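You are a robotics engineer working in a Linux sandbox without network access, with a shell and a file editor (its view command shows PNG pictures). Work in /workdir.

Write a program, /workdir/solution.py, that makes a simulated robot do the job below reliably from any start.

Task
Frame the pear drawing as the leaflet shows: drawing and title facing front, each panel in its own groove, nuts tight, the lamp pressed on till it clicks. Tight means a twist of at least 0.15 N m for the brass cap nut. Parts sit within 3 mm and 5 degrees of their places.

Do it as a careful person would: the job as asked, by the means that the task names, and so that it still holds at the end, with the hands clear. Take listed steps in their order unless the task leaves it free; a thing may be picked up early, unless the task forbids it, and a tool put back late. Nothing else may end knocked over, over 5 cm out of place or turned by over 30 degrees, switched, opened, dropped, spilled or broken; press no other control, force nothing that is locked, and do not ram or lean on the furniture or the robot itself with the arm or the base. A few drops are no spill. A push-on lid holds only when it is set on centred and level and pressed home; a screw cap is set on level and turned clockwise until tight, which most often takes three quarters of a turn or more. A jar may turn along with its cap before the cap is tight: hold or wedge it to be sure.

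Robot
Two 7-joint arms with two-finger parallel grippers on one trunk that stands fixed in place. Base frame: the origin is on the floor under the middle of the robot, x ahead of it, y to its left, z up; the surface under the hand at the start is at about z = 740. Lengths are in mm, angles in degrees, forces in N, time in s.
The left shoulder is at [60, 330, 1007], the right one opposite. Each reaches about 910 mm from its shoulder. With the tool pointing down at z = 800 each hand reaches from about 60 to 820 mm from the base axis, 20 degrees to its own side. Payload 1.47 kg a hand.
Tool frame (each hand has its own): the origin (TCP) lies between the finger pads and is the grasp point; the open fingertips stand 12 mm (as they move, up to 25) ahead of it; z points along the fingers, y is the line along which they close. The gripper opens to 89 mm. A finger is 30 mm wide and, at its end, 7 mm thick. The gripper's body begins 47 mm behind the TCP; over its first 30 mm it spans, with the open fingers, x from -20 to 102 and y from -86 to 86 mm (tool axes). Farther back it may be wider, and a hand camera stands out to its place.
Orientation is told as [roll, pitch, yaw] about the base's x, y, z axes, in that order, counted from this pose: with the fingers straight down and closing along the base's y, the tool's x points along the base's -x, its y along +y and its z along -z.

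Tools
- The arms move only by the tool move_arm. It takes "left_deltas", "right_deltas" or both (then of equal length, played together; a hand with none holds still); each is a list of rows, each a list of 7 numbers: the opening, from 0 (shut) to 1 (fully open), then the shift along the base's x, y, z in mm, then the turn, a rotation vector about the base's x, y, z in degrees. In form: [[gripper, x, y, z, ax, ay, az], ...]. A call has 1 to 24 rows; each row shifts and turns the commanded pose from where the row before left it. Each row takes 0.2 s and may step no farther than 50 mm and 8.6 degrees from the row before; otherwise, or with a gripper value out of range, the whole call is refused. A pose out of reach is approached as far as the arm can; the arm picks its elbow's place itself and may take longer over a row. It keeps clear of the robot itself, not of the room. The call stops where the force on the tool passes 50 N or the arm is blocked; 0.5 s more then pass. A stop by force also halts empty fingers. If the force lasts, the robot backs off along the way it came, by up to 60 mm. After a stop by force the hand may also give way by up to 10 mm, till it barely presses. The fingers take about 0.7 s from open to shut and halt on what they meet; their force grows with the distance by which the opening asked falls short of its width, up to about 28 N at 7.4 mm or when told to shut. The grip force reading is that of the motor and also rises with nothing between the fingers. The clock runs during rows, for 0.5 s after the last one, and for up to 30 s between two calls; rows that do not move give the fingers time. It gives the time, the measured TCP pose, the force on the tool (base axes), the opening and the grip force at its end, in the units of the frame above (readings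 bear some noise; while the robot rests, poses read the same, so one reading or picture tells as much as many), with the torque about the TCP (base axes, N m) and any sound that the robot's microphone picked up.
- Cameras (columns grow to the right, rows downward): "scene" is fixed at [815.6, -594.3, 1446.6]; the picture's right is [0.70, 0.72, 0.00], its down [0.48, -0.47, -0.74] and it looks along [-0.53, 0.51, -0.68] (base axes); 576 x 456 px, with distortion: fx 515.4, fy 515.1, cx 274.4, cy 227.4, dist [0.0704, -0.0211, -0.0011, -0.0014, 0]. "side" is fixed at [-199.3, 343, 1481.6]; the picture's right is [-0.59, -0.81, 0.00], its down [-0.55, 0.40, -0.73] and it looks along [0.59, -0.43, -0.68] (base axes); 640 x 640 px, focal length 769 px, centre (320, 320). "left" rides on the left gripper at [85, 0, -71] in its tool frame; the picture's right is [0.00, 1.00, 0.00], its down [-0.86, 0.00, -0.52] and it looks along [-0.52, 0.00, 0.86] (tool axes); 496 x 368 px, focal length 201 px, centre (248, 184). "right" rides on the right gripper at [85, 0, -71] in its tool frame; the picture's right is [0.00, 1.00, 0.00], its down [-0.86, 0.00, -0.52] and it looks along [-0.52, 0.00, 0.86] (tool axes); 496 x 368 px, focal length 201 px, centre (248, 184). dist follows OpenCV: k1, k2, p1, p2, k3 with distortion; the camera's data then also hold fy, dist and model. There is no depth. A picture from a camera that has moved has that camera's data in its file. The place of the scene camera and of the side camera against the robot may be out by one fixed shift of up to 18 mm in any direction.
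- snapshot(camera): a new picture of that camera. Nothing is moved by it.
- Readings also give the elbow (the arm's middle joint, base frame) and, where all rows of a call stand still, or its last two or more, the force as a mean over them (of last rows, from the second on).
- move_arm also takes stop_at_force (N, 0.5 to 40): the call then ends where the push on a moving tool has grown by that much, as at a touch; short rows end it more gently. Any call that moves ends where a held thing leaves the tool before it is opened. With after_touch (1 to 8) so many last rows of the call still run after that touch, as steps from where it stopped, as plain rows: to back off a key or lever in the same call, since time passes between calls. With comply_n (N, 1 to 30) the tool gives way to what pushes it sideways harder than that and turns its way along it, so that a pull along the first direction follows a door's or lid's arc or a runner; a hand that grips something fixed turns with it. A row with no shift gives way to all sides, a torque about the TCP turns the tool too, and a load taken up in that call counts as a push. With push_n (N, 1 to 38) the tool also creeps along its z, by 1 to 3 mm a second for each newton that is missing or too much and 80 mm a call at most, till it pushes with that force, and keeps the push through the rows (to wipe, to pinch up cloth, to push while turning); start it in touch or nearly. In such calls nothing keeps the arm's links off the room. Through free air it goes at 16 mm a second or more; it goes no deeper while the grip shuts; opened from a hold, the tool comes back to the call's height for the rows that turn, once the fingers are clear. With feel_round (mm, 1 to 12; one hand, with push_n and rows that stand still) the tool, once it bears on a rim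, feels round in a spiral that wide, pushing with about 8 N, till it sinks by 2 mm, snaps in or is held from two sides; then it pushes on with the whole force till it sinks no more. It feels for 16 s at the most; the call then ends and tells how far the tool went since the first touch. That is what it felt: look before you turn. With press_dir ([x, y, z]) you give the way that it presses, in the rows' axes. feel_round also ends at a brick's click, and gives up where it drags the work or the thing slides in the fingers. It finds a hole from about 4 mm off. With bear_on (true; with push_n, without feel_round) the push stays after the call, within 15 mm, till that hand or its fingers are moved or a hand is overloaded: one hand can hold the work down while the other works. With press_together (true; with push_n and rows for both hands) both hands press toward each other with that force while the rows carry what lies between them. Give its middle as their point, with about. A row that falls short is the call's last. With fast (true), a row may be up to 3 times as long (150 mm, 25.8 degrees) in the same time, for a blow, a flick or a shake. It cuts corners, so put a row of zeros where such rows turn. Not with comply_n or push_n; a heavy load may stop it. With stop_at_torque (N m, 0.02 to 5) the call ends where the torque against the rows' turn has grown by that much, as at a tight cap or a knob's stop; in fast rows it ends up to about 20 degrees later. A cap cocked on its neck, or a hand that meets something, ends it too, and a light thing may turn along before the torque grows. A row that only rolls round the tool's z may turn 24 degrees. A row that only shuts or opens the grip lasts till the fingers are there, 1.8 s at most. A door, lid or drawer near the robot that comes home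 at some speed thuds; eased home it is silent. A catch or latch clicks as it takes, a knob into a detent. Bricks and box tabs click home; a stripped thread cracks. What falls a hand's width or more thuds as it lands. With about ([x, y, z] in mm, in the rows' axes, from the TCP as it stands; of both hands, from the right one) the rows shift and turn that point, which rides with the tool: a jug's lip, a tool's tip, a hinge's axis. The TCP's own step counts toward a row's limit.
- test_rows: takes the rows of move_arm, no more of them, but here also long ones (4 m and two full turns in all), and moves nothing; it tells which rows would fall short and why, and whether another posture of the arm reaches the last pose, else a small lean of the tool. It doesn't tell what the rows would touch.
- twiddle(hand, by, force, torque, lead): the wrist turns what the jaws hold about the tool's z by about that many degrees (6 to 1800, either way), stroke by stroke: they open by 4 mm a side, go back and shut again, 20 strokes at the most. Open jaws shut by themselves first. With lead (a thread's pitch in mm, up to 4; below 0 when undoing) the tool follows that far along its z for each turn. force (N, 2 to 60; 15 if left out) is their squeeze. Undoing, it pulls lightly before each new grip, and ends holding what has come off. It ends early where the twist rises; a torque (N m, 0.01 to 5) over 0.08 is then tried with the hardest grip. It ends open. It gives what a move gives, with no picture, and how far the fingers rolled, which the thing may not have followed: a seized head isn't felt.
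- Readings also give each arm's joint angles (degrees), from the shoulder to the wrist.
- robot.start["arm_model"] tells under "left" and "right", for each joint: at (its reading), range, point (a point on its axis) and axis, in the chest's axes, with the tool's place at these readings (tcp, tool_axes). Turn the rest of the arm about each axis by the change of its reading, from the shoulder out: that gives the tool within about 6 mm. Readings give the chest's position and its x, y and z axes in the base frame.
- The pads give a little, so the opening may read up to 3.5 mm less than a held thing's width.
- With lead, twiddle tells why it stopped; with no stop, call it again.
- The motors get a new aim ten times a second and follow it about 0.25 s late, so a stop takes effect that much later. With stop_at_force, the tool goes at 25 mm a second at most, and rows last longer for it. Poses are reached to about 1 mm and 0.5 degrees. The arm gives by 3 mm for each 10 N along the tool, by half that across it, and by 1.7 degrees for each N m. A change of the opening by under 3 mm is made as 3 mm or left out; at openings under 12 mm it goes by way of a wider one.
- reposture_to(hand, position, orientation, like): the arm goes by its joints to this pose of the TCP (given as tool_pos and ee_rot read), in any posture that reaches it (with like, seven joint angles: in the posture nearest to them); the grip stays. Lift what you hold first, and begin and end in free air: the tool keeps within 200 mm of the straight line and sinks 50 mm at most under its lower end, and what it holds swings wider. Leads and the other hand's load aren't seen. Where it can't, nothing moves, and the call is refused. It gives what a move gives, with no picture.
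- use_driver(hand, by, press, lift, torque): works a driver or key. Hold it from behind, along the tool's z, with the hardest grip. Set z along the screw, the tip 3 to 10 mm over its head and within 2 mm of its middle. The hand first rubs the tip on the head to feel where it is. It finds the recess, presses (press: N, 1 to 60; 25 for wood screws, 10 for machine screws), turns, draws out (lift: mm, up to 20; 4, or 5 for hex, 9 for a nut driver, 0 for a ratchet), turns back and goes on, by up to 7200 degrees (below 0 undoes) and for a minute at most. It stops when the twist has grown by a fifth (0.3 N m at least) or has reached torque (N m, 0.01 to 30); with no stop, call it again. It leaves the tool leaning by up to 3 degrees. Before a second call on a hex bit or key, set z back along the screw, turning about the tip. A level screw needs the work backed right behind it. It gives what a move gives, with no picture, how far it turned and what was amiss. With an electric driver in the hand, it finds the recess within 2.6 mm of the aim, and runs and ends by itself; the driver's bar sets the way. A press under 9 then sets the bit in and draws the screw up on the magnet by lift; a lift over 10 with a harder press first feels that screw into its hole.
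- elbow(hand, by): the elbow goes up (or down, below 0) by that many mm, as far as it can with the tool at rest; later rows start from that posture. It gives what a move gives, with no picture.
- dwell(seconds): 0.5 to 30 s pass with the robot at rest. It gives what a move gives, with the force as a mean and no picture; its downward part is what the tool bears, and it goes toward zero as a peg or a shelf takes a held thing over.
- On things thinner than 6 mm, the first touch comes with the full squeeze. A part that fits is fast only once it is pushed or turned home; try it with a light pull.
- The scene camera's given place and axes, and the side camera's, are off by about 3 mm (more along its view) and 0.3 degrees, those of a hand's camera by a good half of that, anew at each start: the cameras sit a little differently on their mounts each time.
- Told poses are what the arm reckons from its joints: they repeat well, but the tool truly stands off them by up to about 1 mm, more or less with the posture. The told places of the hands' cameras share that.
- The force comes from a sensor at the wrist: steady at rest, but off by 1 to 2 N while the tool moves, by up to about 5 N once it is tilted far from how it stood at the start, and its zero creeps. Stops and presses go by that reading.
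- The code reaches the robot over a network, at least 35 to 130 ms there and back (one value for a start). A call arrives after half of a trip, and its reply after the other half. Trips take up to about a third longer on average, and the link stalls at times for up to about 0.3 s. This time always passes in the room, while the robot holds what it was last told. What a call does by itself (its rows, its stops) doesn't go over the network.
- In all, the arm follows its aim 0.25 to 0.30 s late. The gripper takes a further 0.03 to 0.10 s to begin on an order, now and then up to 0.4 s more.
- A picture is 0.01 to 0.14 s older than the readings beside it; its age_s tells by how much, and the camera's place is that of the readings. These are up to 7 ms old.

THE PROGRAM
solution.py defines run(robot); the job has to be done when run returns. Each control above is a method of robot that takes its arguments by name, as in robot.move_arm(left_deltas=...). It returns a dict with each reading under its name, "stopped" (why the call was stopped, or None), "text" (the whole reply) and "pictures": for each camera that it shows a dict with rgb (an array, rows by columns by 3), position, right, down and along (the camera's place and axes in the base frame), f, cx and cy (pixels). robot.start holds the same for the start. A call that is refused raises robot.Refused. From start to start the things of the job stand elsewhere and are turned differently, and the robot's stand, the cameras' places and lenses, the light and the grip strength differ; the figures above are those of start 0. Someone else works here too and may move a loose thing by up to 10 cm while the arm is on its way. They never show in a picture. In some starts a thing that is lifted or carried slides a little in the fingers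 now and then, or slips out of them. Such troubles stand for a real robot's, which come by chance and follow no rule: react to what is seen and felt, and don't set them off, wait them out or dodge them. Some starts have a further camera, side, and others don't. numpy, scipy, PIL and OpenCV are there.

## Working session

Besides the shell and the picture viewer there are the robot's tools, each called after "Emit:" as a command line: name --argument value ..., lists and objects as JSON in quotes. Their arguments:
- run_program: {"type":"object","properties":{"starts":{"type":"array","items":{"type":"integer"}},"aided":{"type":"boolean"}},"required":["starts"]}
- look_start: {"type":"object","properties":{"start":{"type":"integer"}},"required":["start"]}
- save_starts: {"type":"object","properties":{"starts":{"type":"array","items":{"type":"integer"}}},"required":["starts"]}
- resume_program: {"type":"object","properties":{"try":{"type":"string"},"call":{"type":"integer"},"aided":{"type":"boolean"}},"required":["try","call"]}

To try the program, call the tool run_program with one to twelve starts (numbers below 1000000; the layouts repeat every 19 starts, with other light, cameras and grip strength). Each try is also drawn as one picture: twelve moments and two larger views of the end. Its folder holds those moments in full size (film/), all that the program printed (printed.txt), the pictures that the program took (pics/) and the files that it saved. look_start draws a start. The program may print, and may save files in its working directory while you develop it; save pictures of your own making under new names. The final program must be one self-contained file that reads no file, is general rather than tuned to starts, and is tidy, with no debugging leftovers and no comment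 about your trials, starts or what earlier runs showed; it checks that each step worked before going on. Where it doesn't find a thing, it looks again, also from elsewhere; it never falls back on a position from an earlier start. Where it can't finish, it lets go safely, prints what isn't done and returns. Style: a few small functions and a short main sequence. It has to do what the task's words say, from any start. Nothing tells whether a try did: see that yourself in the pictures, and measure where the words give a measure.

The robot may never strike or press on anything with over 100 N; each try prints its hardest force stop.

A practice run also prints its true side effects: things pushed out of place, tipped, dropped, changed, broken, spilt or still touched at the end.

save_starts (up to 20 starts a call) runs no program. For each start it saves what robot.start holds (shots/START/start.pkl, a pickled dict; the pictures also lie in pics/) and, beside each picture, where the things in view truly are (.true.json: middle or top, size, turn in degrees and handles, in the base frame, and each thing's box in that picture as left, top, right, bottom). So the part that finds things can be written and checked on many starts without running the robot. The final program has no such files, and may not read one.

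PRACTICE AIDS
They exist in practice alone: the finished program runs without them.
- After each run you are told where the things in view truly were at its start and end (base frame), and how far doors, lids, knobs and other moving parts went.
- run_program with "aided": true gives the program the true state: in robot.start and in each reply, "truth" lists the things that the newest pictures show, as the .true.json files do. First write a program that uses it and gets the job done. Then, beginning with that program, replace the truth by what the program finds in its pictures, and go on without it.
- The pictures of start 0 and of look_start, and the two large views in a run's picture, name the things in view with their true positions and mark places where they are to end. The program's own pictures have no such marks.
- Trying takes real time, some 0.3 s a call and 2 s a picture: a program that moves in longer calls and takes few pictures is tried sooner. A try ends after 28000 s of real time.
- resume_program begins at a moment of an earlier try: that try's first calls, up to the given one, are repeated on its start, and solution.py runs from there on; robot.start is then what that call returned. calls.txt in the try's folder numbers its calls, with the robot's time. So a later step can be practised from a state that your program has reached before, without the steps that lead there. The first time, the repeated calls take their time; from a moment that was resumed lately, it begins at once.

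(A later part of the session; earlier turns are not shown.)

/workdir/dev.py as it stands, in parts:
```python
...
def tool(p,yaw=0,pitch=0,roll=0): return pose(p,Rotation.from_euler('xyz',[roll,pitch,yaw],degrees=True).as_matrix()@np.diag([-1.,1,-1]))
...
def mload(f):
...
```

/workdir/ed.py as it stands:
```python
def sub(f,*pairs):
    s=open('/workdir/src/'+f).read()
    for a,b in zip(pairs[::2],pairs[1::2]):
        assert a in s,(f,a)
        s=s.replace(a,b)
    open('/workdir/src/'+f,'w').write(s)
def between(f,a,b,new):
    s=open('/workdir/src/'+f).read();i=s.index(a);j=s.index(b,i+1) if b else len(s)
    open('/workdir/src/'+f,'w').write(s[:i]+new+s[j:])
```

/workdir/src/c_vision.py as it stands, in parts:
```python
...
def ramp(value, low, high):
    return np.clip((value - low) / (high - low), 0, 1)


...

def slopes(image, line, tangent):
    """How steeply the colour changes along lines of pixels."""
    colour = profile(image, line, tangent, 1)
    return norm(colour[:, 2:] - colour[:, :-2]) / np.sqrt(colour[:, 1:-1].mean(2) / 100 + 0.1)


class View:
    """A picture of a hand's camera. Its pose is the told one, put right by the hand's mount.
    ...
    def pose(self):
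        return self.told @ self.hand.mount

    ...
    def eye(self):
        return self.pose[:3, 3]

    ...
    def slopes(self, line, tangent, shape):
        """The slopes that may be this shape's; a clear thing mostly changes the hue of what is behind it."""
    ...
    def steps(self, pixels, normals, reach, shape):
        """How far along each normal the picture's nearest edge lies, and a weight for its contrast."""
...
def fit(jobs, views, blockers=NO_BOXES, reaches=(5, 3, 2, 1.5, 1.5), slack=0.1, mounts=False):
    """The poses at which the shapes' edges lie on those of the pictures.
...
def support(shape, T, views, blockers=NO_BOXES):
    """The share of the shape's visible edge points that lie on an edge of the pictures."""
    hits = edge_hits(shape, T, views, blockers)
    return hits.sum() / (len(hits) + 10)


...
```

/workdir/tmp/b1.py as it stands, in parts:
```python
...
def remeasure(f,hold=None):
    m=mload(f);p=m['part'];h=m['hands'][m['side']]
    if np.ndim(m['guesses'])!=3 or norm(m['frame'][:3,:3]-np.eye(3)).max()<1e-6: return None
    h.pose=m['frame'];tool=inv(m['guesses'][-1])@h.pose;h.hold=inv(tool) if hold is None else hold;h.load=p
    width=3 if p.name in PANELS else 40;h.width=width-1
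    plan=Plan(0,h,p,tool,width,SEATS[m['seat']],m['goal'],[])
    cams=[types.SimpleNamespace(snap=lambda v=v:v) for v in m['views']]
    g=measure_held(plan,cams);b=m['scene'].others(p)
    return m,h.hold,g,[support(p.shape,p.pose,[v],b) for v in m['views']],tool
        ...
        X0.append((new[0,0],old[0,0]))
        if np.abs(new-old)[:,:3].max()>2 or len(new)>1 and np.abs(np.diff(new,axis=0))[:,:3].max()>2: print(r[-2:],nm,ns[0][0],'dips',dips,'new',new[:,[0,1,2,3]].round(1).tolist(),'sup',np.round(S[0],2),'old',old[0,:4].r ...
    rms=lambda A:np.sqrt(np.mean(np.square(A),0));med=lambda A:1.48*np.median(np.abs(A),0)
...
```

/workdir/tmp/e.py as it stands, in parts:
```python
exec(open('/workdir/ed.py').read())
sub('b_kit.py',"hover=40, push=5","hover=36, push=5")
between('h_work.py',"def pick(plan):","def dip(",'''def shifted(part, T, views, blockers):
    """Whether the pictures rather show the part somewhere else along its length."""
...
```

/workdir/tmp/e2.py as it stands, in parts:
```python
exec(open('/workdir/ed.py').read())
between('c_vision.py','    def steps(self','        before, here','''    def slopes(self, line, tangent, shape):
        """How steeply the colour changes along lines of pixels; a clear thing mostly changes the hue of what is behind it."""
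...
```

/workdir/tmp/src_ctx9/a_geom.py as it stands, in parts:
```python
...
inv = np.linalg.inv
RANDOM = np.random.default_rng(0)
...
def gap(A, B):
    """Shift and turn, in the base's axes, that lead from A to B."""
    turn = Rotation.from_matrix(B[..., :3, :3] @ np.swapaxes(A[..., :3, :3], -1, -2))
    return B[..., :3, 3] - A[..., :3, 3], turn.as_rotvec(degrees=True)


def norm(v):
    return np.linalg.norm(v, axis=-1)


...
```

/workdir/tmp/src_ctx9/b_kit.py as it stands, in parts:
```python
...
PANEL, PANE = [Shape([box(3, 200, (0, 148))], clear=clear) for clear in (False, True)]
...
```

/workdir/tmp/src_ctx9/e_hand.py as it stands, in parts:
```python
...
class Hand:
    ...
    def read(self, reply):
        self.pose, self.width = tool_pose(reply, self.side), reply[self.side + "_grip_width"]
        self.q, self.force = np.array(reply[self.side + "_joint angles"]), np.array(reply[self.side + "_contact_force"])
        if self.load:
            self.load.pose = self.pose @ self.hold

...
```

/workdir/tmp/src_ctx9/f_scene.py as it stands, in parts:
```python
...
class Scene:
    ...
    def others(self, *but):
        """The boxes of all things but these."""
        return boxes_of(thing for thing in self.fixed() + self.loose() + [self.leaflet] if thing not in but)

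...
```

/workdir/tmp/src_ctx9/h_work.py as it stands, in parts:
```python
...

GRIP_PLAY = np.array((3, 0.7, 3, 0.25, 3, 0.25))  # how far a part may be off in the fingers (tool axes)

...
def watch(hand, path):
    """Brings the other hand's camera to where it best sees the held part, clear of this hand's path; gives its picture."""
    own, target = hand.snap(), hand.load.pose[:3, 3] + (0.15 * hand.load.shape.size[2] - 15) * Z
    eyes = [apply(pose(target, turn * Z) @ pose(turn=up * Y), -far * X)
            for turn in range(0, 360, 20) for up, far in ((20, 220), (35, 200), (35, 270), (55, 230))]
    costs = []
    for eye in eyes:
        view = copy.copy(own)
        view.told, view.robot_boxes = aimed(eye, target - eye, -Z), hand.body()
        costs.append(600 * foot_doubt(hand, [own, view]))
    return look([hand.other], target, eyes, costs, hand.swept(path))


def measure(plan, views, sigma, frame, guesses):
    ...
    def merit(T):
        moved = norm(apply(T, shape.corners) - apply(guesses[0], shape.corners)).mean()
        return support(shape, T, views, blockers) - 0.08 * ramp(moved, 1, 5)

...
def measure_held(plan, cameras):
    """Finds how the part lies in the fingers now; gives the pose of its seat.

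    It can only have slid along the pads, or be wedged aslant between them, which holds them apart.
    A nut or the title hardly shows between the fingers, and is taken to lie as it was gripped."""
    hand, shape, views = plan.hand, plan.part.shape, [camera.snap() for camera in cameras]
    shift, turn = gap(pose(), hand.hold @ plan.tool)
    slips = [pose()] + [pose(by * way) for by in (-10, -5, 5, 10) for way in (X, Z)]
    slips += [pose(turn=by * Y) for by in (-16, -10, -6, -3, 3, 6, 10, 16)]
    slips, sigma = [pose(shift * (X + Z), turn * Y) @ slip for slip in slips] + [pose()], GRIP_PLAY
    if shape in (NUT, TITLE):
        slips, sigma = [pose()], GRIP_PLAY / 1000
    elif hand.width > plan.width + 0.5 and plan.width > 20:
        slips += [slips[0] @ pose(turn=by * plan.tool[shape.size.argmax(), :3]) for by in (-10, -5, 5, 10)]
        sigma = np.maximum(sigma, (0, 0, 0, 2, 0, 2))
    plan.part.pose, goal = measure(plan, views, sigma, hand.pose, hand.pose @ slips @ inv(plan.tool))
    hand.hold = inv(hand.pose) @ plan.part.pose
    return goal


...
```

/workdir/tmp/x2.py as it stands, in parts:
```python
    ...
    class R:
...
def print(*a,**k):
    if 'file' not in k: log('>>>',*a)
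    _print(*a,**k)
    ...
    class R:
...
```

View /workdir/tmp/m1.png

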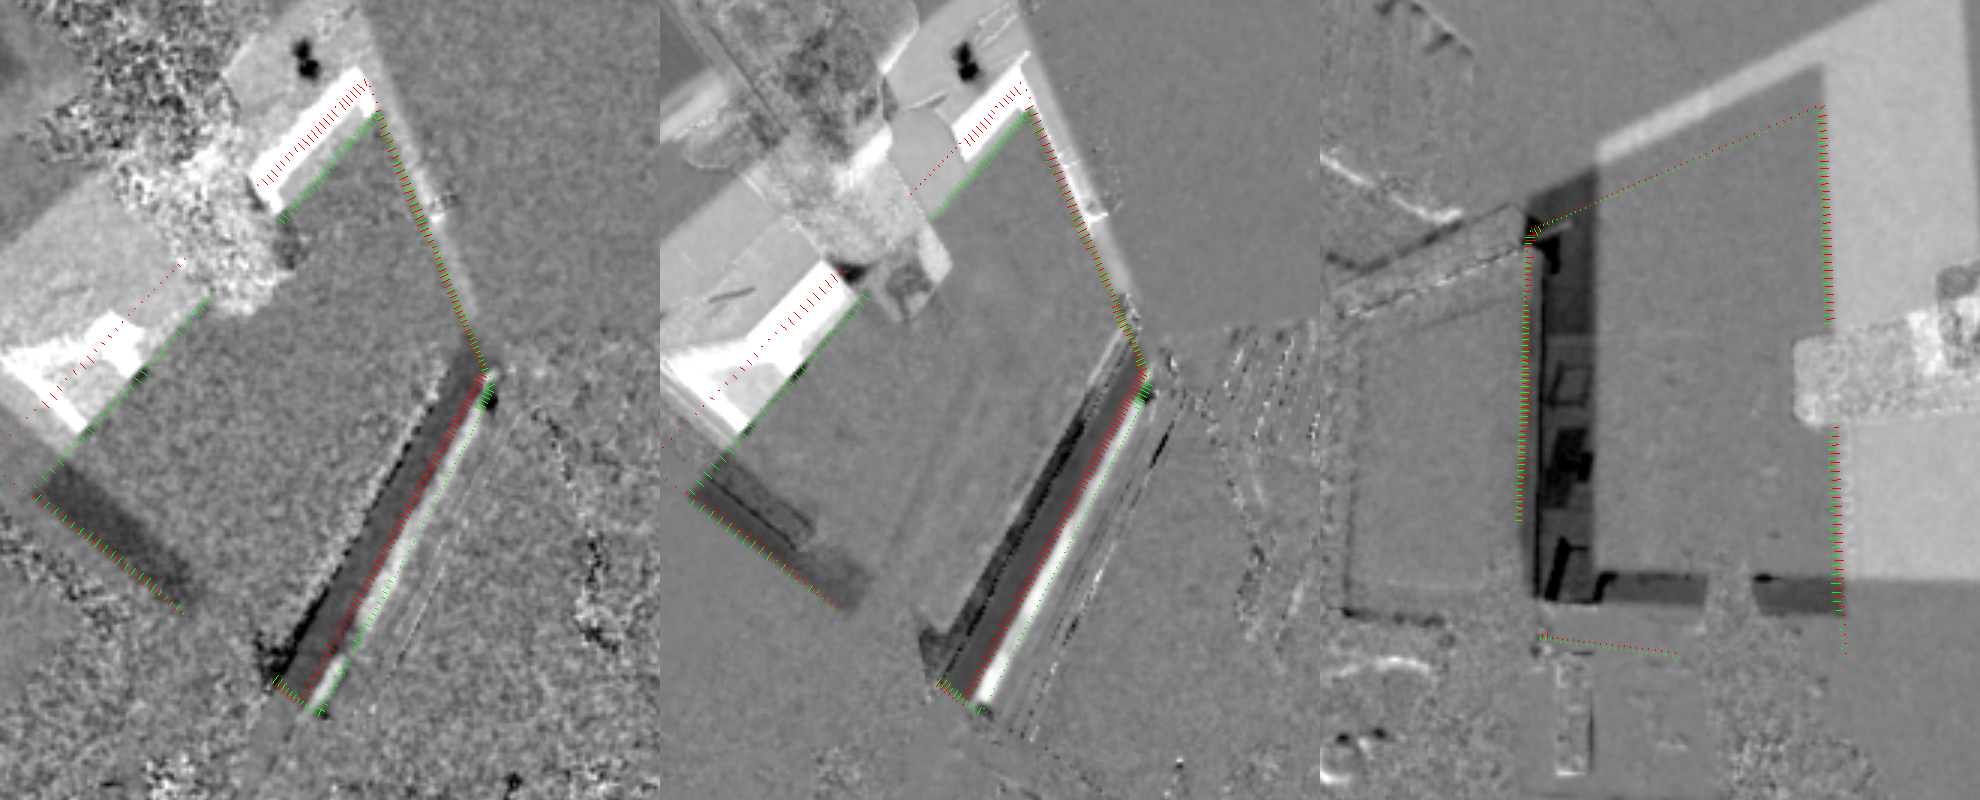

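```bash
cd /workdir && cp tmp/src_ctx9/c_vision.py src/c_vision.py && cat > tmp/e1.py <<'E'
exec(open('/workdir/ed.py').read())
sub('c_vision.py','''def slopes(image, line, tangent):
    """How steeply the colour changes along lines of pixels."""
    colour = sum(cv2.remap(image, (line + k * tangent).astype(np.float32), None, cv2.INTER_LINEAR,
                           borderMode=cv2.BORDER_REPLICATE) for k in (-1.2, 0, 1.2)) / 3
''','''def slopes(image, line, tangent, reach=1):
    """How steeply the colour changes along lines of pixels; each is the mean of those that lie within reach beside it."""
    colour = np.mean([cv2.remap(image, (line + 1.2 * k * tangent).astype(np.float32), None, cv2.INTER_LINEAR,
                                borderMode=cv2.BORDER_REPLICATE) for k in range(-reach, reach + 1)], 0)
''')
sub('h_work.py',"for by in (-10, -5, 5, 10) for way in (X, Z)]","for by in (-25, -20, -15, -10, -5, 5, 10, 15, 20, 25) for way in (X, Z)]")
E
python tmp/e1.py; cat > tmp/v.py <<'E'
_sl=View.slopes
def variant(kind,gain,k=1.1,reach=3):
    def sl(self,line,tangent,shape):
        if not(self.backdrop and shape is PANE): return _sl(self,line,tangent,shape)
        B=self.backdrop;f=lambda im:slopes(im,line,tangent,reach)
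        if kind=='a': return gain*np.maximum(0,f(self.image)-k*f(B.image))
        if kind=='b': return gain*np.maximum(0,f(100+self.hue-B.hue)-k*f(B.hue))
        if kind=='h': return gain*np.maximum(0,f(self.hue)-k*f(B.hue))
        if kind=='c':
            if not hasattr(self,'ch'): self.ch=(100+self.image-B.image*np.median((self.image+1)/(B.image+1))).astype(np.float32)
            return gain*np.maximum(0,f(self.ch)-k*f(B.image))
    View.slopes=sl
E
t(){ python tmp/b1.py pane "GRIP_PLAY[[3,5]]=.08" "exec(open('tmp/v.py').read());variant($1)" > tmp/o_$2.txt 2>&1; }; (t "'a',3" a & t "'b',2" b; wait; t "'h',2" h & t "'c',3" c; wait); for k in a b h c; do echo == $k; cut -c1-200 tmp/o_$k.txt; done
```

```text
== a
27 clear pane 212 dips 1 new [[0.4, 0.1, 0.6, 0.5], [0.5, 2.0, 3.9, 1.6], [0.6, -0.3, 1.4, 0.1]] sup [0.11 0.53] old [ 0.5 -0.2  0.6  0.4]
40 clear pane 256 dips 1 new [[0.5, 0.2, 0.4, -0.0], [0.7, 0.7, 2.5, 0.2], [0.7, 0.1, 0.0, -0.1]] sup [0.23 0.68] old [ 0.4  0.2  0.5 -0. ]
41 clear pane 516 dips 1 new [[0.3, 0.9, -0.0, 0.5], [0.1, 0.5, -2.4, -0.0], [0.3, 0.1, -2.3, -0.2]] sup [0.29 0.62] old [ 0.3  1.1 -0.   0.6]
51 clear pane 318 dips 14 new [[-0.1, 19.9, 0.9, -0.1], [0.1, 19.4, 0.6, -0.1]] sup [0.5  0.54] old [-0.1 -1.2  0.9 -0.1]
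51 clear pane 472 dips 14 new [[0.1, 22.7, 0.7, 0.7], [0.1, 22.9, -1.1, 0.1]] sup [0.52 0.57] old [-0.1 -0.6 -0.4  0. ]
54 clear pane 291 dips 5 new [[0.2, 1.0, -0.8, -0.2], [-1.0, 3.0, 1.1, 0.7], [0.3, 1.8, -1.1, -0.2], [-0.2, 1.8, -1.3, 0.3]] sup [0.1  0.45] old [ 0.4  1.1 -0.7 -0.2]
55 clear pane 217 dips 1 new [[0.1, 0.4, 0.0, 0.2], [-0.2, 0.5, 3.7, 0.3], [-0.1, 0.5, 6.2, 0.4], [0.3, -2.0, 0.9, -0.8]] sup [0.66 0.48] old [0.2 0.5 0.1 0.2]
step rms new [0.36 0.79 1.56 0.46 0.02 0.02] old [0.47 0.66 1.71 0.22 0.1  0.09]
step mad new [0.28 0.39 0.68 0.17 0.01 0.02] old [0.3  0.36 0.62 0.13 0.06 0.05]
x rms [0.39 0.47] in-groove rms [0.28 0.32 0.26 0.33] 17
== b
33 clear pane 279 dips 1 new [[-0.1, -0.2, -0.9, -0.3], [-0.3, -1.8, -0.0, -0.8], [-0.4, -0.6, 0.5, -0.1]] sup [0.24 0.37] old [-0.1  1.5 -0.3  0.5]
51 clear pane 318 dips 14 new [[0.0, 19.7, 1.1, -0.1], [0.2, 19.0, 1.0, -0.2]] sup [0.5  0.49] old [-0.1 -1.2  0.9 -0.1]
51 clear pane 472 dips 14 new [[0.1, 20.8, 0.2, -0.1], [0.4, 21.2, 0.7, -0.1]] sup [0.5  0.41] old [-0.1 -0.6 -0.4  0. ]
51 clear pane 633 dips 1 new [[-0.2, -2.5, -0.2, 0.2], [0.2, -2.2, -0.3, 0.4], [-0.1, -2.8, 0.6, -0.0]] sup [0.45 0.43] old [-0.1 -2.1 -0.6  0.1]
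54 clear pane 291 dips 5 new [[-1.1, 1.8, -0.5, 0.1], [0.1, 3.1, -1.8, 0.8], [-0.0, 2.1, -0.7, -0.1], [-0.3, 2.9, -1.3, 0.8]] sup [0.24 0.35] old [ 0.4  1.1 -0.7 -0.2]
55 clear pane 217 dips 1 new [[0.1, -0.6, 0.3, -0.0], [-0.1, -0.6, 0.1, -0.0], [0.0, 0.1, -0.4, 0.4], [0.4, -1.1, 0.3, -0.3]] sup [0.67 0.51] old [0.2 0.5 0.1 0.2]
step rms new [0.3  0.68 0.54 0.3  0.02 0.02] old [0.47 0.66 1.71 0.22 0.1  0.09]
step mad new [0.28 0.66 0.55 0.15 0.02 0.02] old [0.3  0.36 0.62 0.13 0.06 0.05]
x rms [0.45 0.47] in-groove rms [0.31 0.72 0.26 0.33] 17
== h
28 clear pane 245 dips 1 new [[0.4, -0.8, -0.2, 0.1], [-0.2, 0.8, -0.7, 0.8], [0.4, -0.1, 0.4, 0.4], [-0.2, -2.4, 0.9, -0.6]] sup [0.33 0.31] old [ 0.5 -0.3  0.2  0.3]
33 clear pane 279 dips 1 new [[-0.1, -0.1, -0.9, -0.3], [-0.3, -1.5, 0.0, -0.7], [-0.3, -0.2, 0.5, -0.1]] sup [0.27 0.42] old [-0.1  1.5 -0.3  0.5]
51 clear pane 318 dips 14 new [[-0.0, 19.7, 1.1, -0.1], [0.1, 18.9, 1.0, -0.2]] sup [0.5 0.5] old [-0.1 -1.2  0.9 -0.1]
51 clear pane 472 dips 14 new [[0.1, 20.8, 0.2, -0.1], [0.4, 21.3, 0.7, -0.1]] sup [0.5  0.47] old [-0.1 -0.6 -0.4  0. ]
51 clear pane 633 dips 1 new [[-0.2, -2.7, -0.4, 0.1], [0.1, -2.0, -0.2, 0.5], [-0.1, -2.7, 0.6, 0.0]] sup [0.46 0.45] old [-0.1 -2.1 -0.6  0.1]
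54 clear pane 291 dips 5 new [[-1.0, 2.0, -0.3, 0.2], [0.2, 2.3, -1.6, 0.5], [0.0, 1.9, -0.6, -0.1], [-0.3, 2.8, -1.1, 0.7]] sup [0.23 0.36] old [ 0.4  1.1 -0.7 -0.2]
55 clear pane 217 dips 1 new [[0.1, -0.5, 0.3, -0.0], [-0.1, -0.6, 0.2, -0.0], [-0.0, -0.1, -0.3, 0.4], [0.4, -1.1, 0.3, -0.3]] sup [0.68 0.48] old [0.2 0.5 0.1 0.2]
step rms new [0.35 0.78 0.6  0.4  0.02 0.02] old [0.47 0.66 1.71 0.22 0.1  0.09]
step mad new [0.32 0.52 0.63 0.18 0.02 0.01] old [0.3  0.36 0.62 0.13 0.06 0.05]
x rms [0.46 0.47] in-groove rms [0.3  0.66 0.26 0.34] 17
== c
/workdir/src/c_vision.py:27: RuntimeWarning: invalid value encountered in sqrt
  return norm(colour[:, 2:] - colour[:, :-2]) / np.sqrt(colour[:, 1:-1].mean(2) / 100 + 0.1)
numpy/linalg/_linalg.py:2431: RuntimeWarning: invalid value encountered in det
  r = _umath_linalg.det(a, signature=signature)
Traceback (most recent call last):
  File "/workdir/tmp/b1.py", line 35, in <module>
    new.append(np.r_[gap(T0,m['part'].pose)]);old.append(np.r_[gap(T0,m['T'])]);S.append(s)
                     ~~~^^^^^^^^^^^^^^^^^^^
  File "/workdir/src/a_geom.py", line 59, in gap
    turn = Rotation.from_matrix(B[..., :3, :3] @ np.swapaxes(A[..., :3, :3], -1, -2))
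  File "scipy/spatial/transform/_rotation.pyx", line 1159, in scipy.spatial.transform._rotation.Rotation.from_matrix
numpy.linalg.LinAlgError: SVD did not converge
```

```bash
cd /workdir && python - <<'E'
s=open('tmp/v.py').read()
s=s.replace("        if kind=='c':","        if kind=='m': return gain*sum(np.maximum(0,f(a)-k*f(b))*g for a,b,g in ((self.image,B.image,1),(self.hue,B.hue,.5)))\n        if kind=='r': return gain*np.maximum(0,f(self.image)-k*f(B.image))**.5*np.maximum(0,f(self.hue)-k*f(B.hue))**.5\n        if kind=='c':").replace("self.ch=(100+self.image-B.image*np.median((self.image+1)/(B.image+1)))","self.ch=np.clip(100+self.image-B.image*np.median((self.image+1)/(B.image+1)),20,200)")
open('tmp/v.py','w').write(s)
E
t(){ python tmp/b1.py pane "GRIP_PLAY[[3,5]]=.08" "exec(open('tmp/v.py').read());variant($1)" > tmp/o_$2.txt 2>&1; }; (t "'m',1.5" a & t "'r',2.5" b; wait; t "'m',1,1.1,2" h & t "'c',2.5" c; wait); for k in a b h c; do echo == $k; cut -c1-200 tmp/o_$k.txt | grep -v "^51"; done
```

```text
== a
27 clear pane 212 dips 1 new [[0.4, -0.0, 0.6, 0.5], [0.8, -0.8, -0.4, 0.0], [0.6, -0.7, -0.9, -0.1]] sup [0.11 0.57] old [ 0.5 -0.2  0.6  0.4]
41 clear pane 516 dips 1 new [[0.3, 0.6, -0.1, 0.4], [0.0, 0.4, -2.4, 0.0], [0.3, -0.0, -2.2, -0.1]] sup [0.3  0.59] old [ 0.3  1.1 -0.   0.6]
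54 clear pane 291 dips 5 new [[0.2, 1.0, -0.7, -0.2], [0.3, 1.1, -2.1, -0.0], [0.2, 1.9, -1.0, -0.1], [-0.1, 1.2, -1.6, 0.1]] sup [0.1  0.42] old [ 0.4  1.1 -0.7 -0.2]
55 clear pane 217 dips 1 new [[0.0, 0.2, 0.0, 0.2], [-0.1, 0.7, 3.3, 0.3], [-0.0, 0.5, 6.0, 0.4], [0.2, 0.2, 16.3, 0.2]] sup [0.67 0.49] old [0.2 0.5 0.1 0.2]
step rms new [0.22 0.39 1.85 0.19 0.02 0.02] old [0.47 0.66 1.71 0.22 0.1  0.09]
step mad new [0.26 0.37 0.6  0.17 0.02 0.01] old [0.3  0.36 0.62 0.13 0.06 0.05]
x rms [0.38 0.47] in-groove rms [0.28 0.35 0.26 0.33] 17
== b
33 clear pane 279 dips 1 new [[-0.1, 1.0, -0.5, 0.2], [-0.3, -0.3, -1.4, -0.1], [-0.2, 0.2, 0.2, -0.1]] sup [0.25 0.53] old [-0.1  1.5 -0.3  0.5]
41 clear pane 516 dips 1 new [[0.3, 0.3, -0.3, 0.2], [0.0, 0.2, -2.1, -0.0], [0.3, -0.0, 0.6, -0.1]] sup [0.32 0.55] old [ 0.3  1.1 -0.   0.6]
54 clear pane 291 dips 5 new [[-0.9, 1.1, -0.8, -0.2], [0.2, 1.4, -1.9, 0.1], [0.2, 1.4, -1.1, -0.3], [-0.0, 1.2, -1.4, 0.1]] sup [0.23 0.34] old [ 0.4  1.1 -0.7 -0.2]
55 clear pane 217 dips 1 new [[0.1, 0.2, 0.1, 0.2], [-0.2, 0.4, -0.3, 0.2], [-0.1, 0.3, -0.5, 0.4], [0.4, -0.7, 0.3, -0.3]] sup [0.66 0.47] old [0.2 0.5 0.1 0.2]
step rms new [0.29 0.5  0.85 0.27 0.02 0.02] old [0.47 0.66 1.71 0.22 0.1  0.09]
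step mad new [0.28 0.35 0.63 0.14 0.02 0.02] old [0.3  0.36 0.62 0.13 0.06 0.05]
x rms [0.43 0.47] in-groove rms [0.28 0.44 0.25 0.33] 17
== h
27 clear pane 212 dips 1 new [[0.4, -0.1, 0.6, 0.4], [0.8, -0.8, -0.5, 0.0], [0.6, -0.7, -1.0, -0.1]] sup [0.11 0.51] old [ 0.5 -0.2  0.6  0.4]
54 clear pane 291 dips 5 new [[0.2, 1.0, -0.7, -0.2], [0.2, 1.2, -2.0, -0.0], [0.1, 2.0, -0.9, -0.1], [-0.2, 1.1, -1.6, 0.0]] sup [0.1  0.32] old [ 0.4  1.1 -0.7 -0.2]
55 clear pane 217 dips 1 new [[0.1, 0.3, 0.1, 0.2], [-0.1, 0.7, 3.1, 0.3], [0.0, 0.4, 12.2, 0.3], [0.2, 0.1, 16.2, 0.2]] sup [0.66 0.42] old [0.2 0.5 0.1 0.2]
step rms new [0.21 0.41 1.72 0.19 0.02 0.02] old [0.47 0.66 1.71 0.22 0.1  0.09]
step mad new [0.26 0.39 0.61 0.11 0.02 0.02] old [0.3  0.36 0.62 0.13 0.06 0.05]
x rms [0.38 0.47] in-groove rms [0.28 0.34 0.26 0.33] 17
== c
54 clear pane 291 dips 5 new [[0.1, 1.8, -0.4, 0.2], [-1.0, 1.4, 0.1, 0.0], [0.1, 2.1, -1.0, 0.0], [-0.3, 1.1, 1.0, 0.1]] sup [0.1  0.35] old [ 0.4  1.1 -0.7 -0.2]
55 clear pane 217 dips 1 new [[0.1, 0.3, 0.0, 0.2], [0.2, -0.5, 0.5, -0.7], [0.1, 0.6, 11.7, 0.3], [0.2, 0.4, 15.6, 0.3]] sup [0.66 0.48] old [0.2 0.5 0.1 0.2]
step rms new [0.33 0.44 1.92 0.28 0.02 0.02] old [0.47 0.66 1.71 0.22 0.1  0.09]
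step mad new [0.28 0.33 0.65 0.09 0.02 0.02] old [0.3  0.36 0.62 0.13 0.06 0.05]
x rms [0.4  0.47] in-groove rms [0.29 0.34 0.26 0.33] 17
```

```bash
cd /workdir && cat > tmp/e1.py <<'E'
exec(open('/workdir/ed.py').read())
between('c_vision.py','        if self.backdrop and shape in (PANEL, PANE):','    def steps(','''        if not self.backdrop or shape not in (PANEL, PANE):
            return slopes(self.hue if shape.clear else self.image, line, tangent)
        colour, hue = [np.maximum(0, slopes(now, line, tangent, 3) - 1.1 * slopes(then, line, tangent, 3))
                       for now, then in ((self.image, self.backdrop.image), (self.hue, self.backdrop.hue))]
        return 2.5 * np.sqrt(colour * hue) if shape.clear else colour

''')
E
cat ed.py; python tmp/e1.py; sed -n '/def slopes(self/,/def steps/p' src/c_vision.py; (python tmp/b1.py opaque "GRIP_PLAY[[3,5]]=.08" > tmp/o1.txt 2>&1 &  python tmp/b1.py post > tmp/o2.txt 2>&1; wait); cut -c1-200 tmp/o1.txt; echo; cut -c1-230 tmp/o2.txt
```

```text
def sub(f,*pairs):
    s=open('/workdir/src/'+f).read()
    for a,b in zip(pairs[::2],pairs[1::2]):
        assert a in s,(f,a)
        s=s.replace(a,b)
    open('/workdir/src/'+f,'w').write(s)
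def between(f,a,b,new):
    s=open('/workdir/src/'+f).read();i=s.index(a);j=s.index(b,i+1) if b else len(s)
    open('/workdir/src/'+f,'w').write(s[:i]+new+s[j:])
    def slopes(self, line, tangent, shape):
        """The slopes that may be this shape's; a clear thing mostly changes the hue of what is behind it."""
        if not self.backdrop or shape not in (PANEL, PANE):
            return slopes(self.hue if shape.clear else self.image, line, tangent)
        colour, hue = [np.maximum(0, slopes(now, line, tangent, 3) - 1.1 * slopes(then, line, tangent, 3))
                       for now, then in ((self.image, self.backdrop.image), (self.hue, self.backdrop.hue))]
        return 2.5 * np.sqrt(colour * hue) if shape.clear else colour

    def steps(self, pixels, normals, reach, shape):
19 pear drawing 186 dips 1 new [[0.6, -0.1, -0.2, -0.1], [0.3, 0.7, 0.1, 0.5], [0.2, 0.5, -0.1, 0.5], [0.6, 0.7, -0.5, 0.6]] sup [0.37 0.08] old [ 2.4  0.2 -0.1 -0.1]
21 pear drawing 353 dips 1 new [[0.6, -3.2, 0.3, -0.5], [0.5, -1.4, -1.2, 0.4], [0.5, -3.5, -0.2, -0.7]] sup [0.25 0.3 ] old [ 0.6 -3.2  0.3 -0.4]
26 window mount 186 dips 1 new [[0.1, 0.4, -0.9, 0.3], [-0.3, 0.2, -1.5, 0.2], [-0.2, 0.2, -2.2, 0.2]] sup [0.79 0.78] old [ 0.4  0.2 -0.7  0.2]
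27 pear drawing 152 dips 1 new [[1.3, -1.1, 1.5, 0.1], [1.3, -1.3, -0.8, -0.1], [1.4, -0.8, 1.3, 0.1]] sup [0.24 0.47] old [ 1.2 -1.   1.5  0.1]
27 window mount 182 dips 1 new [[1.3, -1.4, 0.9, -0.0], [1.1, -1.2, -0.9, 0.0], [1.3, -0.9, 1.1, 0.1]] sup [0.21 0.59] old [ 1.2 -1.4  0.8 -0. ]
37 backing board 697 dips 14 new [[-0.3, 0.3, 0.6, 0.3], [-0.4, -0.1, -1.8, 0.3]] sup [0.1  0.71] old [-0.2  0.3  0.5  0.3]
39 window mount 235 dips 1 new [[0.9, 0.9, 1.6, -0.3], [0.8, 0.4, -21.5, -0.2], [0.7, -0.0, 1.2, -0.4]] sup [0.75 0.41] old [ 0.9  0.9  1.5 -0.2]
41 backing board 417 dips 1 new [[0.4, -0.5, 1.5, 0.0], [0.0, -2.6, 0.1, -0.8], [0.0, -3.1, 1.0, -0.9], [0.3, -3.2, 0.2, -1.1]] sup [0.52 0.72] old [-0.2 -0.7  0.9 -0.1]
41 window mount 486 dips 1 new [[0.4, -0.7, 0.0, -0.2], [-0.2, -0.4, -1.2, -0.1], [0.2, -0.8, 0.9, -0.1]] sup [0.39 0.66] old [ 0.2 -0.8  0.  -0.2]
56 window mount 204 dips 1 new [[-0.2, -0.9, 0.7, 0.0], [0.1, 1.1, -1.4, 1.1], [0.3, 0.8, -0.1, 1.0], [0.0, -0.9, 0.6, 0.1]] sup [0.25 0.27] old [-0.9 -1.   0.6  0. ]
step rms new [0.23 0.54 2.83 0.26 0.03 0.02] old [0.45 0.53 0.7  0.25 0.15 0.08]
step mad new [0.2  0.37 0.54 0.12 0.02 0.02] old [0.29 0.36 0.48 0.11 0.11 0.06]
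x rms [0.51 0.71] in-groove rms [0.37 0.48 0.52 0.54] 57

19 post 101 dips 1 new [[0.4, -2.3, -0.3, 0.3], [0.2, -2.4, -0.9, 0.3], [0.1, -2.2, -1.1, 0.4], [52.8, -0.2, 41.3, 0.1]] sup [0.42 0.23] old [ 0.4 -2.3 -0.3  0.3]
19 post 128 dips 1 new [[0.3, -1.1, 0.3, -0.1], [-0.7, 0.2, 0.4, -0.1], [-1.0, 0.6, 0.2, 0.1], [0.3, 0.3, -0.1, -0.2]] sup [0.79 0.21] old [ 0.3 -1.1  0.3 -0.1]
21 post 145 dips 14 new [[-0.1, -12.6, 13.2, -0.2], [0.2, -13.3, 13.4, -0.3], [0.3, -13.2, 12.7, -0.1]] sup [0.51] old [ -0.1 -12.8  -6.6  -0.2]
21 post 264 dips 1 new [[-0.3, -1.4, 2.7, 0.3], [-0.3, -1.0, -3.3, 0.2], [0.3, -0.6, -2.8, 0.3], [0.1, -0.6, -2.0, 0.3]] sup [0.62 0.24] old [-0.3 -1.4  2.7  0.3]
21 post 294 dips 1 new [[-0.1, -1.8, -1.2, 0.2], [-0.1, -1.5, -1.3, 0.1], [0.3, -2.0, -1.0, 0.2], [1.1, 0.0, -0.8, -0.1]] sup [0.4  0.16] old [-0.1 -1.8 -1.2  0.2]
23 post 73 dips 1 new [[-0.2, -0.0, 2.2, -0.3], [-0.2, 1.5, 1.3, 0.2], [-0.3, 1.6, 1.5, 0.7], [-0.4, -0.2, -0.7, 0.1]] sup [0.45 0.53] old [-0.2 -0.   2.2 -0.3]
23 post 158 dips 1 new [[-0.4, 0.4, -0.5, -0.1], [-0.1, 0.3, -4.2, 0.2], [-0.2, 0.5, -3.9, 0.2], [-0.0, 0.5, -2.9, 0.1]] sup [0.59 0.44] old [-0.4  0.4 -0.5 -0.1]
24 post 69 dips 1 new [[0.4, -0.1, 0.0, -0.1], [0.2, 0.4, 0.9, 0.1], [0.2, 0.6, 0.5, -0.0], [0.4, 0.3, -0.3, 0.1]] sup [0.42 0.66] old [ 0.4 -0.1  0.  -0.1]
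24 post 99 dips 1 new [[0.0, 0.9, 0.7, 0.2], [-0.1, 1.9, -0.7, 0.2], [-0.1, 2.2, -0.9, 0.1], [0.2, 0.3, -0.1, -0.0]] sup [0.78 0.47] old [0.  0.9 0.7 0.2]
26 post 65 dips 1 new [[-0.0, -42.1, 9.0, -15.4], [-0.9, -23.9, -5.3, -8.9], [-1.0, -24.8, -3.4, -9.1], [-0.9, -25.0, -3.8, -9.1]] sup [0.31 0.15] old [ -0.  -42.1   9.  -15.4]
26 post 98 dips 1 new [[0.2, -1.6, -1.2, -0.5], [-0.1, -1.6, -1.4, -0.8], [0.1, -1.9, -5.8, -0.8], [-0.2, 0.1, -1.9, -0.1]] sup [0.19 0.34] old [ 0.2 -1.6 -1.2 -0.5]
27 post 68 dips 1 new [[-0.5, -0.7, 1.3, -0.1], [0.1, -0.5, 0.2, -0.1], [-0.0, -0.4, 0.3, -0.1], [-0.2, 0.1, 1.1, -0.0]] sup [0.65 0.35] old [-0.5 -0.7  1.3 -0.1]
27 post 95 dips 1 new [[0.5, -0.8, 1.2, -0.1], [0.9, -0.6, 1.1, -0.2], [1.2, -0.3, 0.9, -0.2], [0.1, 0.6, -1.8, -0.2]] sup [0.35 0.38] old [ 0.5 -0.8  1.2 -0.1]
28 post 105 dips 1 new [[-0.0, -0.1, 0.7, -0.4], [-0.3, -0.3, -0.3, -0.3], [-0.3, -0.6, 0.4, -0.4], [0.3, 0.3, 0.8, -0.0]] sup [0.57 0.35] old [-0.  -0.1  0.7 -0.4]
29 post 92 dips 1 new [[-0.8, 0.9, 0.9, 0.1], [-0.7, 1.6, 0.3, 0.2], [-0.8, 1.6, 0.9, 0.1], [0.1, -0.5, -0.7, 0.1]] sup [0.42 0.39] old [-0.8  0.9  0.9  0.1]
29 post 173 dips 4 new [[0.6, 4.6, -1.9, 1.7], [0.2, -5.5, 7.3, -0.2], [0.2, -5.0, 7.7, -0.0], [-0.1, -4.6, 7.1, 0.3]] sup [0.24 0.31] old [ 0.6  4.6 -1.9  1.7]
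31 post 69 dips 1 new [[0.1, 0.4, 2.1, -0.0], [1.4, 0.4, 2.0, 0.4], [1.4, 0.4, 2.0, 0.2], [-1.3, 0.3, -1.7, 0.1]] sup [0.54 0.4 ] old [ 0.1  0.4  2.1 -0. ]
31 post 131 dips 1 new [[1.1, 1.6, 2.5, -0.1], [0.9, 1.0, 1.1, -0.2], [1.1, 1.0, 1.3, -0.3], [0.4, -0.2, 0.4, 0.1]] sup [0.48 0.58] old [ 1.1  1.6  2.5 -0.1]
32 post 152 dips 1 new [[1.9, 0.0, 1.7, -0.1], [0.6, -0.2, 0.8, -0.1], [0.7, 0.3, 1.4, 0.0], [1.7, 0.0, -1.4, -0.1]] sup [0.72 0.35] old [ 1.9  0.   1.7 -0.1]
33 post 103 dips 1 new [[-0.4, 0.2, 0.7, 0.0], [-0.7, -0.2, 0.2, -0.0], [-0.1, -0.6, 1.2, -0.2], [-47.2, 0.1, 103.5, -0.2]] sup [0.18 0.63] old [-0.4  0.2  0.7  0. ]
33 post 132 dips 1 new [[0.3, 0.5, -2.1, 0.6], [0.3, -0.5, -2.0, 0.3], [0.4, -0.3, -0.7, 0.4], [0.1, 0.6, 1.5, -0.1]] sup [0.49 0.56] old [ 0.3  0.5 -2.1  0.6]
37 post 70 dips 1 new [[1.0, 1.4, 0.8, 0.4], [1.0, 1.0, 0.7, 0.5], [0.7, 1.1, 0.4, 0.4], [0.1, 0.1, -2.3, 0.1]] sup [0.17 0.55] old [1.  1.4 0.8 0.4]
37 post 97 dips 1 new [[-0.4, -0.7, -0.9, -0.2], [0.3, -0.1, -1.0, -0.2], [-1.2, 0.2, 0.1, -0.1], [1.1, 0.6, -2.4, -0.1]] sup [0.7  0.75] old [-0.4 -0.7 -0.9 -0.2]
40 post 64 dips 5 new [[-0.0, -14.3, 17.5, -0.1], [-0.1, -14.5, 17.9, -0.2]] sup [0.22] old [-0.3 -0.1  0.3 -0.1]
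49 post 78 dips 1 new [[-0.5, 0.1, -3.5, 0.1], [-0.3, 0.3, -3.8, 0.1], [-0.1, -0.3, -5.9, -0.1]] sup [0.57 0.27] old [-0.5  0.1 -3.5  0.1]
step rms new [ 6.5   2.04 10.34  0.66 16.13  0.05] old [0.52 2.04 7.89 0.66 0.16 0.27]
step mad new [0.37 0.52 0.72 0.14 0.08 0.03] old [0.35 0.53 0.8  0.14 0.08 0.04]
x rms [0.61 0.61] in-groove rms [9.47 0.64 0.48 0.65] 57
```

```bash
cd /workdir && cat > tmp/e1.py <<'E'
exec(open('/workdir/ed.py').read())
sub('h_work.py',"GRIP_PLAY = np.array((3, 0.7, 3, 0.25, 3, 0.25))","GRIP_PLAY = np.array((3, 0.7, 3, 0.1, 3, 0.1))",
"- 0.08 * ramp(moved, 1, 5)","- 0.07 * ramp(moved, 1, 5) - 0.003 * moved",
"""    slips = [pose()] + [pose(by * way) for by in (-25, -20, -15, -10, -5, 5, 10, 15, 20, 25) for way in (X, Z)]
""","""    length = plan.tool[shape.size.argmax(), :3]
    slips = [pose()] + [pose(by * way) for by in (-10, -5, 5, 10) for way in (X, Z)]
    slips += [pose(by * length) for by in (-25, -20, -15, 15, 20, 25)]
""","by * plan.tool[shape.size.argmax(), :3])","by * length)",
"((20, 220), (35, 200), (35, 270), (55, 230))","((20, 220), (35, 200), (35, 270), (55, 230), (45, 340), (70, 290))")
E
python tmp/e1.py; python - <<'E'
s=open('/workdir/tmp/b1.py').read()
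s=s.replace("if np.ndim(m['guesses'])!=3 or norm(m['frame'][:3,:3]-np.eye(3)).max()<1e-6: return None","if np.allclose(m['frame'][:3,:3],np.eye(3)): return None").replace(">2 or len(new)>1 and np.abs(np.diff(new,axis=0))[:,:3].max()>2:",">3 or len(new)>1 and np.abs(np.diff(new,axis=0))[:,:3].max()>3:")
open('/workdir/tmp/b1.py','w').write(s)
E
(python tmp/b1.py opaque > tmp/o1.txt 2>&1 &  (python tmp/b1.py post; python tmp/b1.py pane) > tmp/o2.txt 2>&1; wait); cut -c1-200 tmp/o1.txt; echo; cut -c1-200 tmp/o2.txt
```

```text
step rms new [0.24 0.55 0.74 0.26 0.04 0.03] old [0.45 0.53 0.7  0.25 0.15 0.08]
step mad new [0.21 0.36 0.52 0.11 0.03 0.03] old [0.29 0.36 0.48 0.11 0.11 0.06]
x rms [0.5  0.71] in-groove rms [0.36 0.48 0.52 0.54] 57

19 post 101 dips 1 new [[0.3, -2.3, -0.3, 0.3], [0.2, -2.4, -0.8, 0.3], [0.2, -2.2, -1.1, 0.4], [52.8, 0.0, 41.4, 0.2]] sup [0.42 0.22] old [ 0.4 -2.3 -0.3  0.3]
19 post 128 dips 1 new [[0.4, -1.1, 0.3, -0.1], [-0.7, 0.3, 0.3, -0.1], [-0.9, 0.6, 0.1, 0.1], [111.5, -0.4, 8.6, 0.1]] sup [0.77 0.22] old [ 0.3 -1.1  0.3 -0.1]
21 post 264 dips 1 new [[-0.2, -1.4, 2.7, 0.3], [0.1, -0.8, 0.7, 0.3], [0.3, -0.7, 0.6, 0.3], [0.1, -0.6, 1.0, 0.4]] sup [0.62 0.24] old [-0.3 -1.4  2.7  0.3]
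21 post 294 dips 1 new [[-0.1, -1.7, -1.0, 0.2], [-0.1, -1.5, -1.3, 0.0], [0.2, -1.8, -1.1, 0.2], [52.4, -0.5, 41.7, -0.3]] sup [0.34 0.2 ] old [-0.1 -1.8 -1.2  0.2]
23 post 73 dips 1 new [[-0.2, -0.0, 2.2, -0.3], [-0.1, 1.4, 1.3, 0.2], [-0.2, 1.6, 1.6, 0.7], [30.3, -0.1, 81.9, 0.0]] sup [0.45 0.53] old [-0.2 -0.   2.2 -0.3]
23 post 158 dips 1 new [[-0.5, 0.5, -0.7, -0.0], [-0.2, 0.3, -4.2, 0.2], [-0.2, 0.6, -3.9, 0.2], [-0.1, 0.5, -2.8, 0.1]] sup [0.59 0.46] old [-0.4  0.4 -0.5 -0.1]
24 post 69 dips 1 new [[0.3, -0.1, -0.0, -0.1], [0.2, 0.4, 0.9, 0.0], [0.2, 0.7, 0.5, 0.0], [50.1, -0.0, 66.7, -0.1]] sup [0.43 0.65] old [ 0.4 -0.1  0.  -0.1]
24 post 99 dips 1 new [[0.0, 0.9, 0.7, 0.2], [-0.1, 1.8, -0.8, 0.2], [-0.1, 2.2, -0.9, 0.1], [-19.3, 0.3, 71.9, 0.1]] sup [0.75 0.46] old [0.  0.9 0.7 0.2]
26 post 65 dips 1 new [[-0.0, -42.1, 9.0, -15.4], [-0.5, -24.1, -4.8, -9.0], [-0.7, -24.9, -3.1, -9.1], [-0.6, -25.0, -3.5, -9.1]] sup [0.31 0.15] old [ -0.  -42.1   9.  -15.4]
26 post 98 dips 1 new [[0.2, -1.6, -1.2, -0.5], [-0.1, -1.5, -1.3, -0.8], [0.1, -1.9, -5.4, -0.8], [119.6, -0.3, 15.6, -0.0]] sup [0.19 0.36] old [ 0.2 -1.6 -1.2 -0.5]
27 post 68 dips 1 new [[-0.4, -0.5, 1.3, -0.0], [0.1, -0.3, 0.3, -0.0], [0.0, -0.2, 0.3, -0.0], [-58.5, 0.4, 140.0, -0.0]] sup [0.65 0.38] old [-0.5 -0.7  1.3 -0.1]
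27 post 95 dips 1 new [[0.2, -0.7, 1.1, -0.1], [0.5, -0.7, 1.0, -0.4], [0.7, -0.3, 0.9, -0.2], [-126.8, 0.4, 84.2, -0.0]] sup [0.37 0.35] old [ 0.5 -0.8  1.2 -0.1]
28 post 105 dips 1 new [[-0.1, -0.1, 0.7, -0.4], [-0.3, -0.3, -0.3, -0.3], [-0.4, -0.6, 0.4, -0.4], [-62.8, -0.3, 62.9, -0.1]] sup [0.56 0.36] old [-0.  -0.1  0.7 -0.4]
29 post 92 dips 1 new [[-0.7, 0.8, 0.9, 0.1], [-0.7, 1.6, 0.3, 0.3], [-0.8, 1.5, 0.9, 0.1], [31.0, 0.1, 85.4, -0.1]] sup [0.42 0.39] old [-0.8  0.9  0.9  0.1]
29 post 173 dips 4 new [[0.6, 4.6, -1.9, 1.7], [-0.3, 7.2, -1.6, 2.4], [0.0, 5.3, -1.2, 1.7], [-0.1, 6.1, -1.9, 1.9]] sup [0.24 0.3 ] old [ 0.6  4.6 -1.9  1.7]
31 post 69 dips 1 new [[0.1, 0.4, 2.1, -0.0], [1.3, 0.3, 1.9, 0.0], [1.4, 0.3, 2.1, 0.0], [82.4, 0.2, 99.9, -0.0]] sup [0.54 0.41] old [ 0.1  0.4  2.1 -0. ]
31 post 131 dips 1 new [[0.6, 1.5, 2.2, -0.1], [0.5, 1.0, 1.0, -0.2], [0.6, 1.1, 1.0, -0.2], [126.5, 0.3, 89.5, 0.2]] sup [0.46 0.52] old [ 1.1  1.6  2.5 -0.1]
32 post 152 dips 1 new [[2.0, 0.2, 1.7, -0.0], [0.6, -0.1, 0.8, -0.0], [0.6, 0.3, 1.4, 0.0], [142.8, -0.1, 29.6, -0.1]] sup [0.72 0.36] old [ 1.9  0.   1.7 -0.1]
33 post 103 dips 1 new [[-0.4, 0.2, 0.7, 0.0], [-0.7, -0.1, 0.2, -0.0], [-0.1, -0.3, 1.3, -0.0], [-46.7, 0.1, 103.8, -0.2]] sup [0.18 0.63] old [-0.4  0.2  0.7  0. ]
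33 post 132 dips 1 new [[0.3, 0.5, -2.1, 0.5], [0.3, -0.6, -2.0, 0.3], [0.4, -0.4, -0.7, 0.4], [29.3, 0.1, 92.7, 0.1]] sup [0.5  0.56] old [ 0.3  0.5 -2.1  0.6]
37 post 70 dips 1 new [[0.7, 1.4, 1.0, 0.4], [0.5, 1.2, 1.1, 0.5], [0.3, 1.1, 0.4, 0.4], [49.3, -0.2, 111.2, 0.2]] sup [0.21 0.5 ] old [1.  1.4 0.8 0.4]
37 post 97 dips 1 new [[-0.4, -0.5, -0.9, -0.1], [-1.0, 0.1, 0.1, -0.1], [-1.2, 0.2, 0.1, -0.1], [113.4, 0.2, 109.9, 0.2]] sup [0.69 0.72] old [-0.4 -0.7 -0.9 -0.2]
step rms new [32.01  1.8  31.73  0.63 38.41  0.01] old [0.52 2.04 7.89 0.66 0.16 0.27]
step mad new [0.32 0.51 0.68 0.12 0.03 0.01] old [0.35 0.53 0.8  0.14 0.08 0.04]
x rms [0.58 0.61] in-groove rms [46.33  0.61  0.48  0.64] 57
51 clear pane 318 dips 14 new [[-0.1, 19.8, 0.9, -0.1], [0.1, 19.3, 0.8, -0.2]] sup [0.5  0.54] old [-0.1 -1.2  0.9 -0.1]
51 clear pane 472 dips 14 new [[0.1, 22.7, 0.7, 0.8], [0.2, 22.7, 1.2, 0.2]] sup [0.52 0.55] old [-0.1 -0.6 -0.4  0. ]
55 clear pane 217 dips 1 new [[0.1, 0.2, 0.1, 0.2], [-0.2, 0.4, -0.3, 0.2], [-0.1, 0.3, -0.5, 0.4], [0.4, -0.7, 0.3, -0.3]] sup [0.67 0.47] old [0.2 0.5 0.1 0.2]
step rms new [0.28 0.51 0.84 0.28 0.03 0.03] old [0.47 0.66 1.71 0.22 0.1  0.09]
step mad new [0.27 0.34 0.6  0.13 0.02 0.02] old [0.3  0.36 0.62 0.13 0.06 0.05]
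x rms [0.43 0.47] in-groove rms [0.27 0.44 0.26 0.33] 17
```

```bash
cd /workdir && cat > tmp/a5.py <<'E'
exec(open('/workdir/dev.py').read())
for s,n in (('031_start41',250),('031_start41',253),('028_start29',173),('028_start26',65)):
    m=mload(f'runs/{s}/m{n}.pk');p=m['part'];b=m['scene'].others(p);V=m['views'];F=m['frame'];T0=m['guesses'][-1];R=[];t=time.time()
    for k in range(120):
        r=RANDOM.normal(size=3)*(7,7,5);G=F@pose((r[0],0,r[1]),r[2]*Y)@inv(F)@T0
        T=fit([(p.shape,G,(3,.01,3,.01,3,.01),F)],V,b,(5,3,2),.5)[0]
        R.append((support(p.shape,T,V,b),np.r_[gap(inv(F)@T0,inv(F)@T)][[0,2,4]],np.r_[gap(pose(),inv(F)@T@inv(T0)@F)][[0,2,4]],[support(p.shape,T,[v],b) for v in V]))
    R.sort(key=lambda r:-r[0]);out=[]
    for r in R:
        if all(norm(r[2]-o[2])>2.5 for o in out): out.append(r)
    print(s,n,'old',np.r_[gap(pose(),inv(F)@m['T']@inv(T0)@F)][[0,2,4]],round(support(p.shape,m['T'],V,b),2),'t',round(time.time()-t))
    for r in out[:3]: print('   ',round(r[0],2),r[2],np.round(r[3],2),sum(norm(x[2]-r[2])<2.5 for x in R))
E
python tmp/a5.py
```

```text
031_start41 250 old [-0.09  2.26 -0.69] 0.3 t 2
    0.33 [2.76 0.8  0.54] [0.4  0.17] 4
    0.32 [ 9.35 -3.51  3.09] [0.32 0.3 ] 2
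    0.31 [ 3.55 -1.64  2.79] [0.31 0.29] 2
031_start41 253 old [ 0.77  1.1  -0.95] 0.34 t 2
    0.36 [-0.12 -2.04  1.75] [0.35 0.36] 4
    0.35 [1.55 0.89 0.73] [0.39 0.25] 6
    0.35 [-0.5   1.86 -1.49] [0.32 0.38] 5
028_start29 173 old [-1.02  0.86 -1.7 ] 0.28 t 2
    0.38 [2.21 2.15 2.11] [0.11 0.59] 4
    0.36 [-3.83  6.01  1.95] [0.12 0.55] 3
    0.33 [ 3.86 -5.26  0.11] [0.34 0.3 ] 1
028_start26 65 old [-1.63  0.97 15.35] 0.21 t 2
    0.43 [-4.7   2.83  9.57] [0.47 0.37] 3
    0.35 [-0.51  5.22  7.24] [0.24 0.45] 4
    0.35 [-1.22 -4.03  1.29] [0.35 0.33] 2
```

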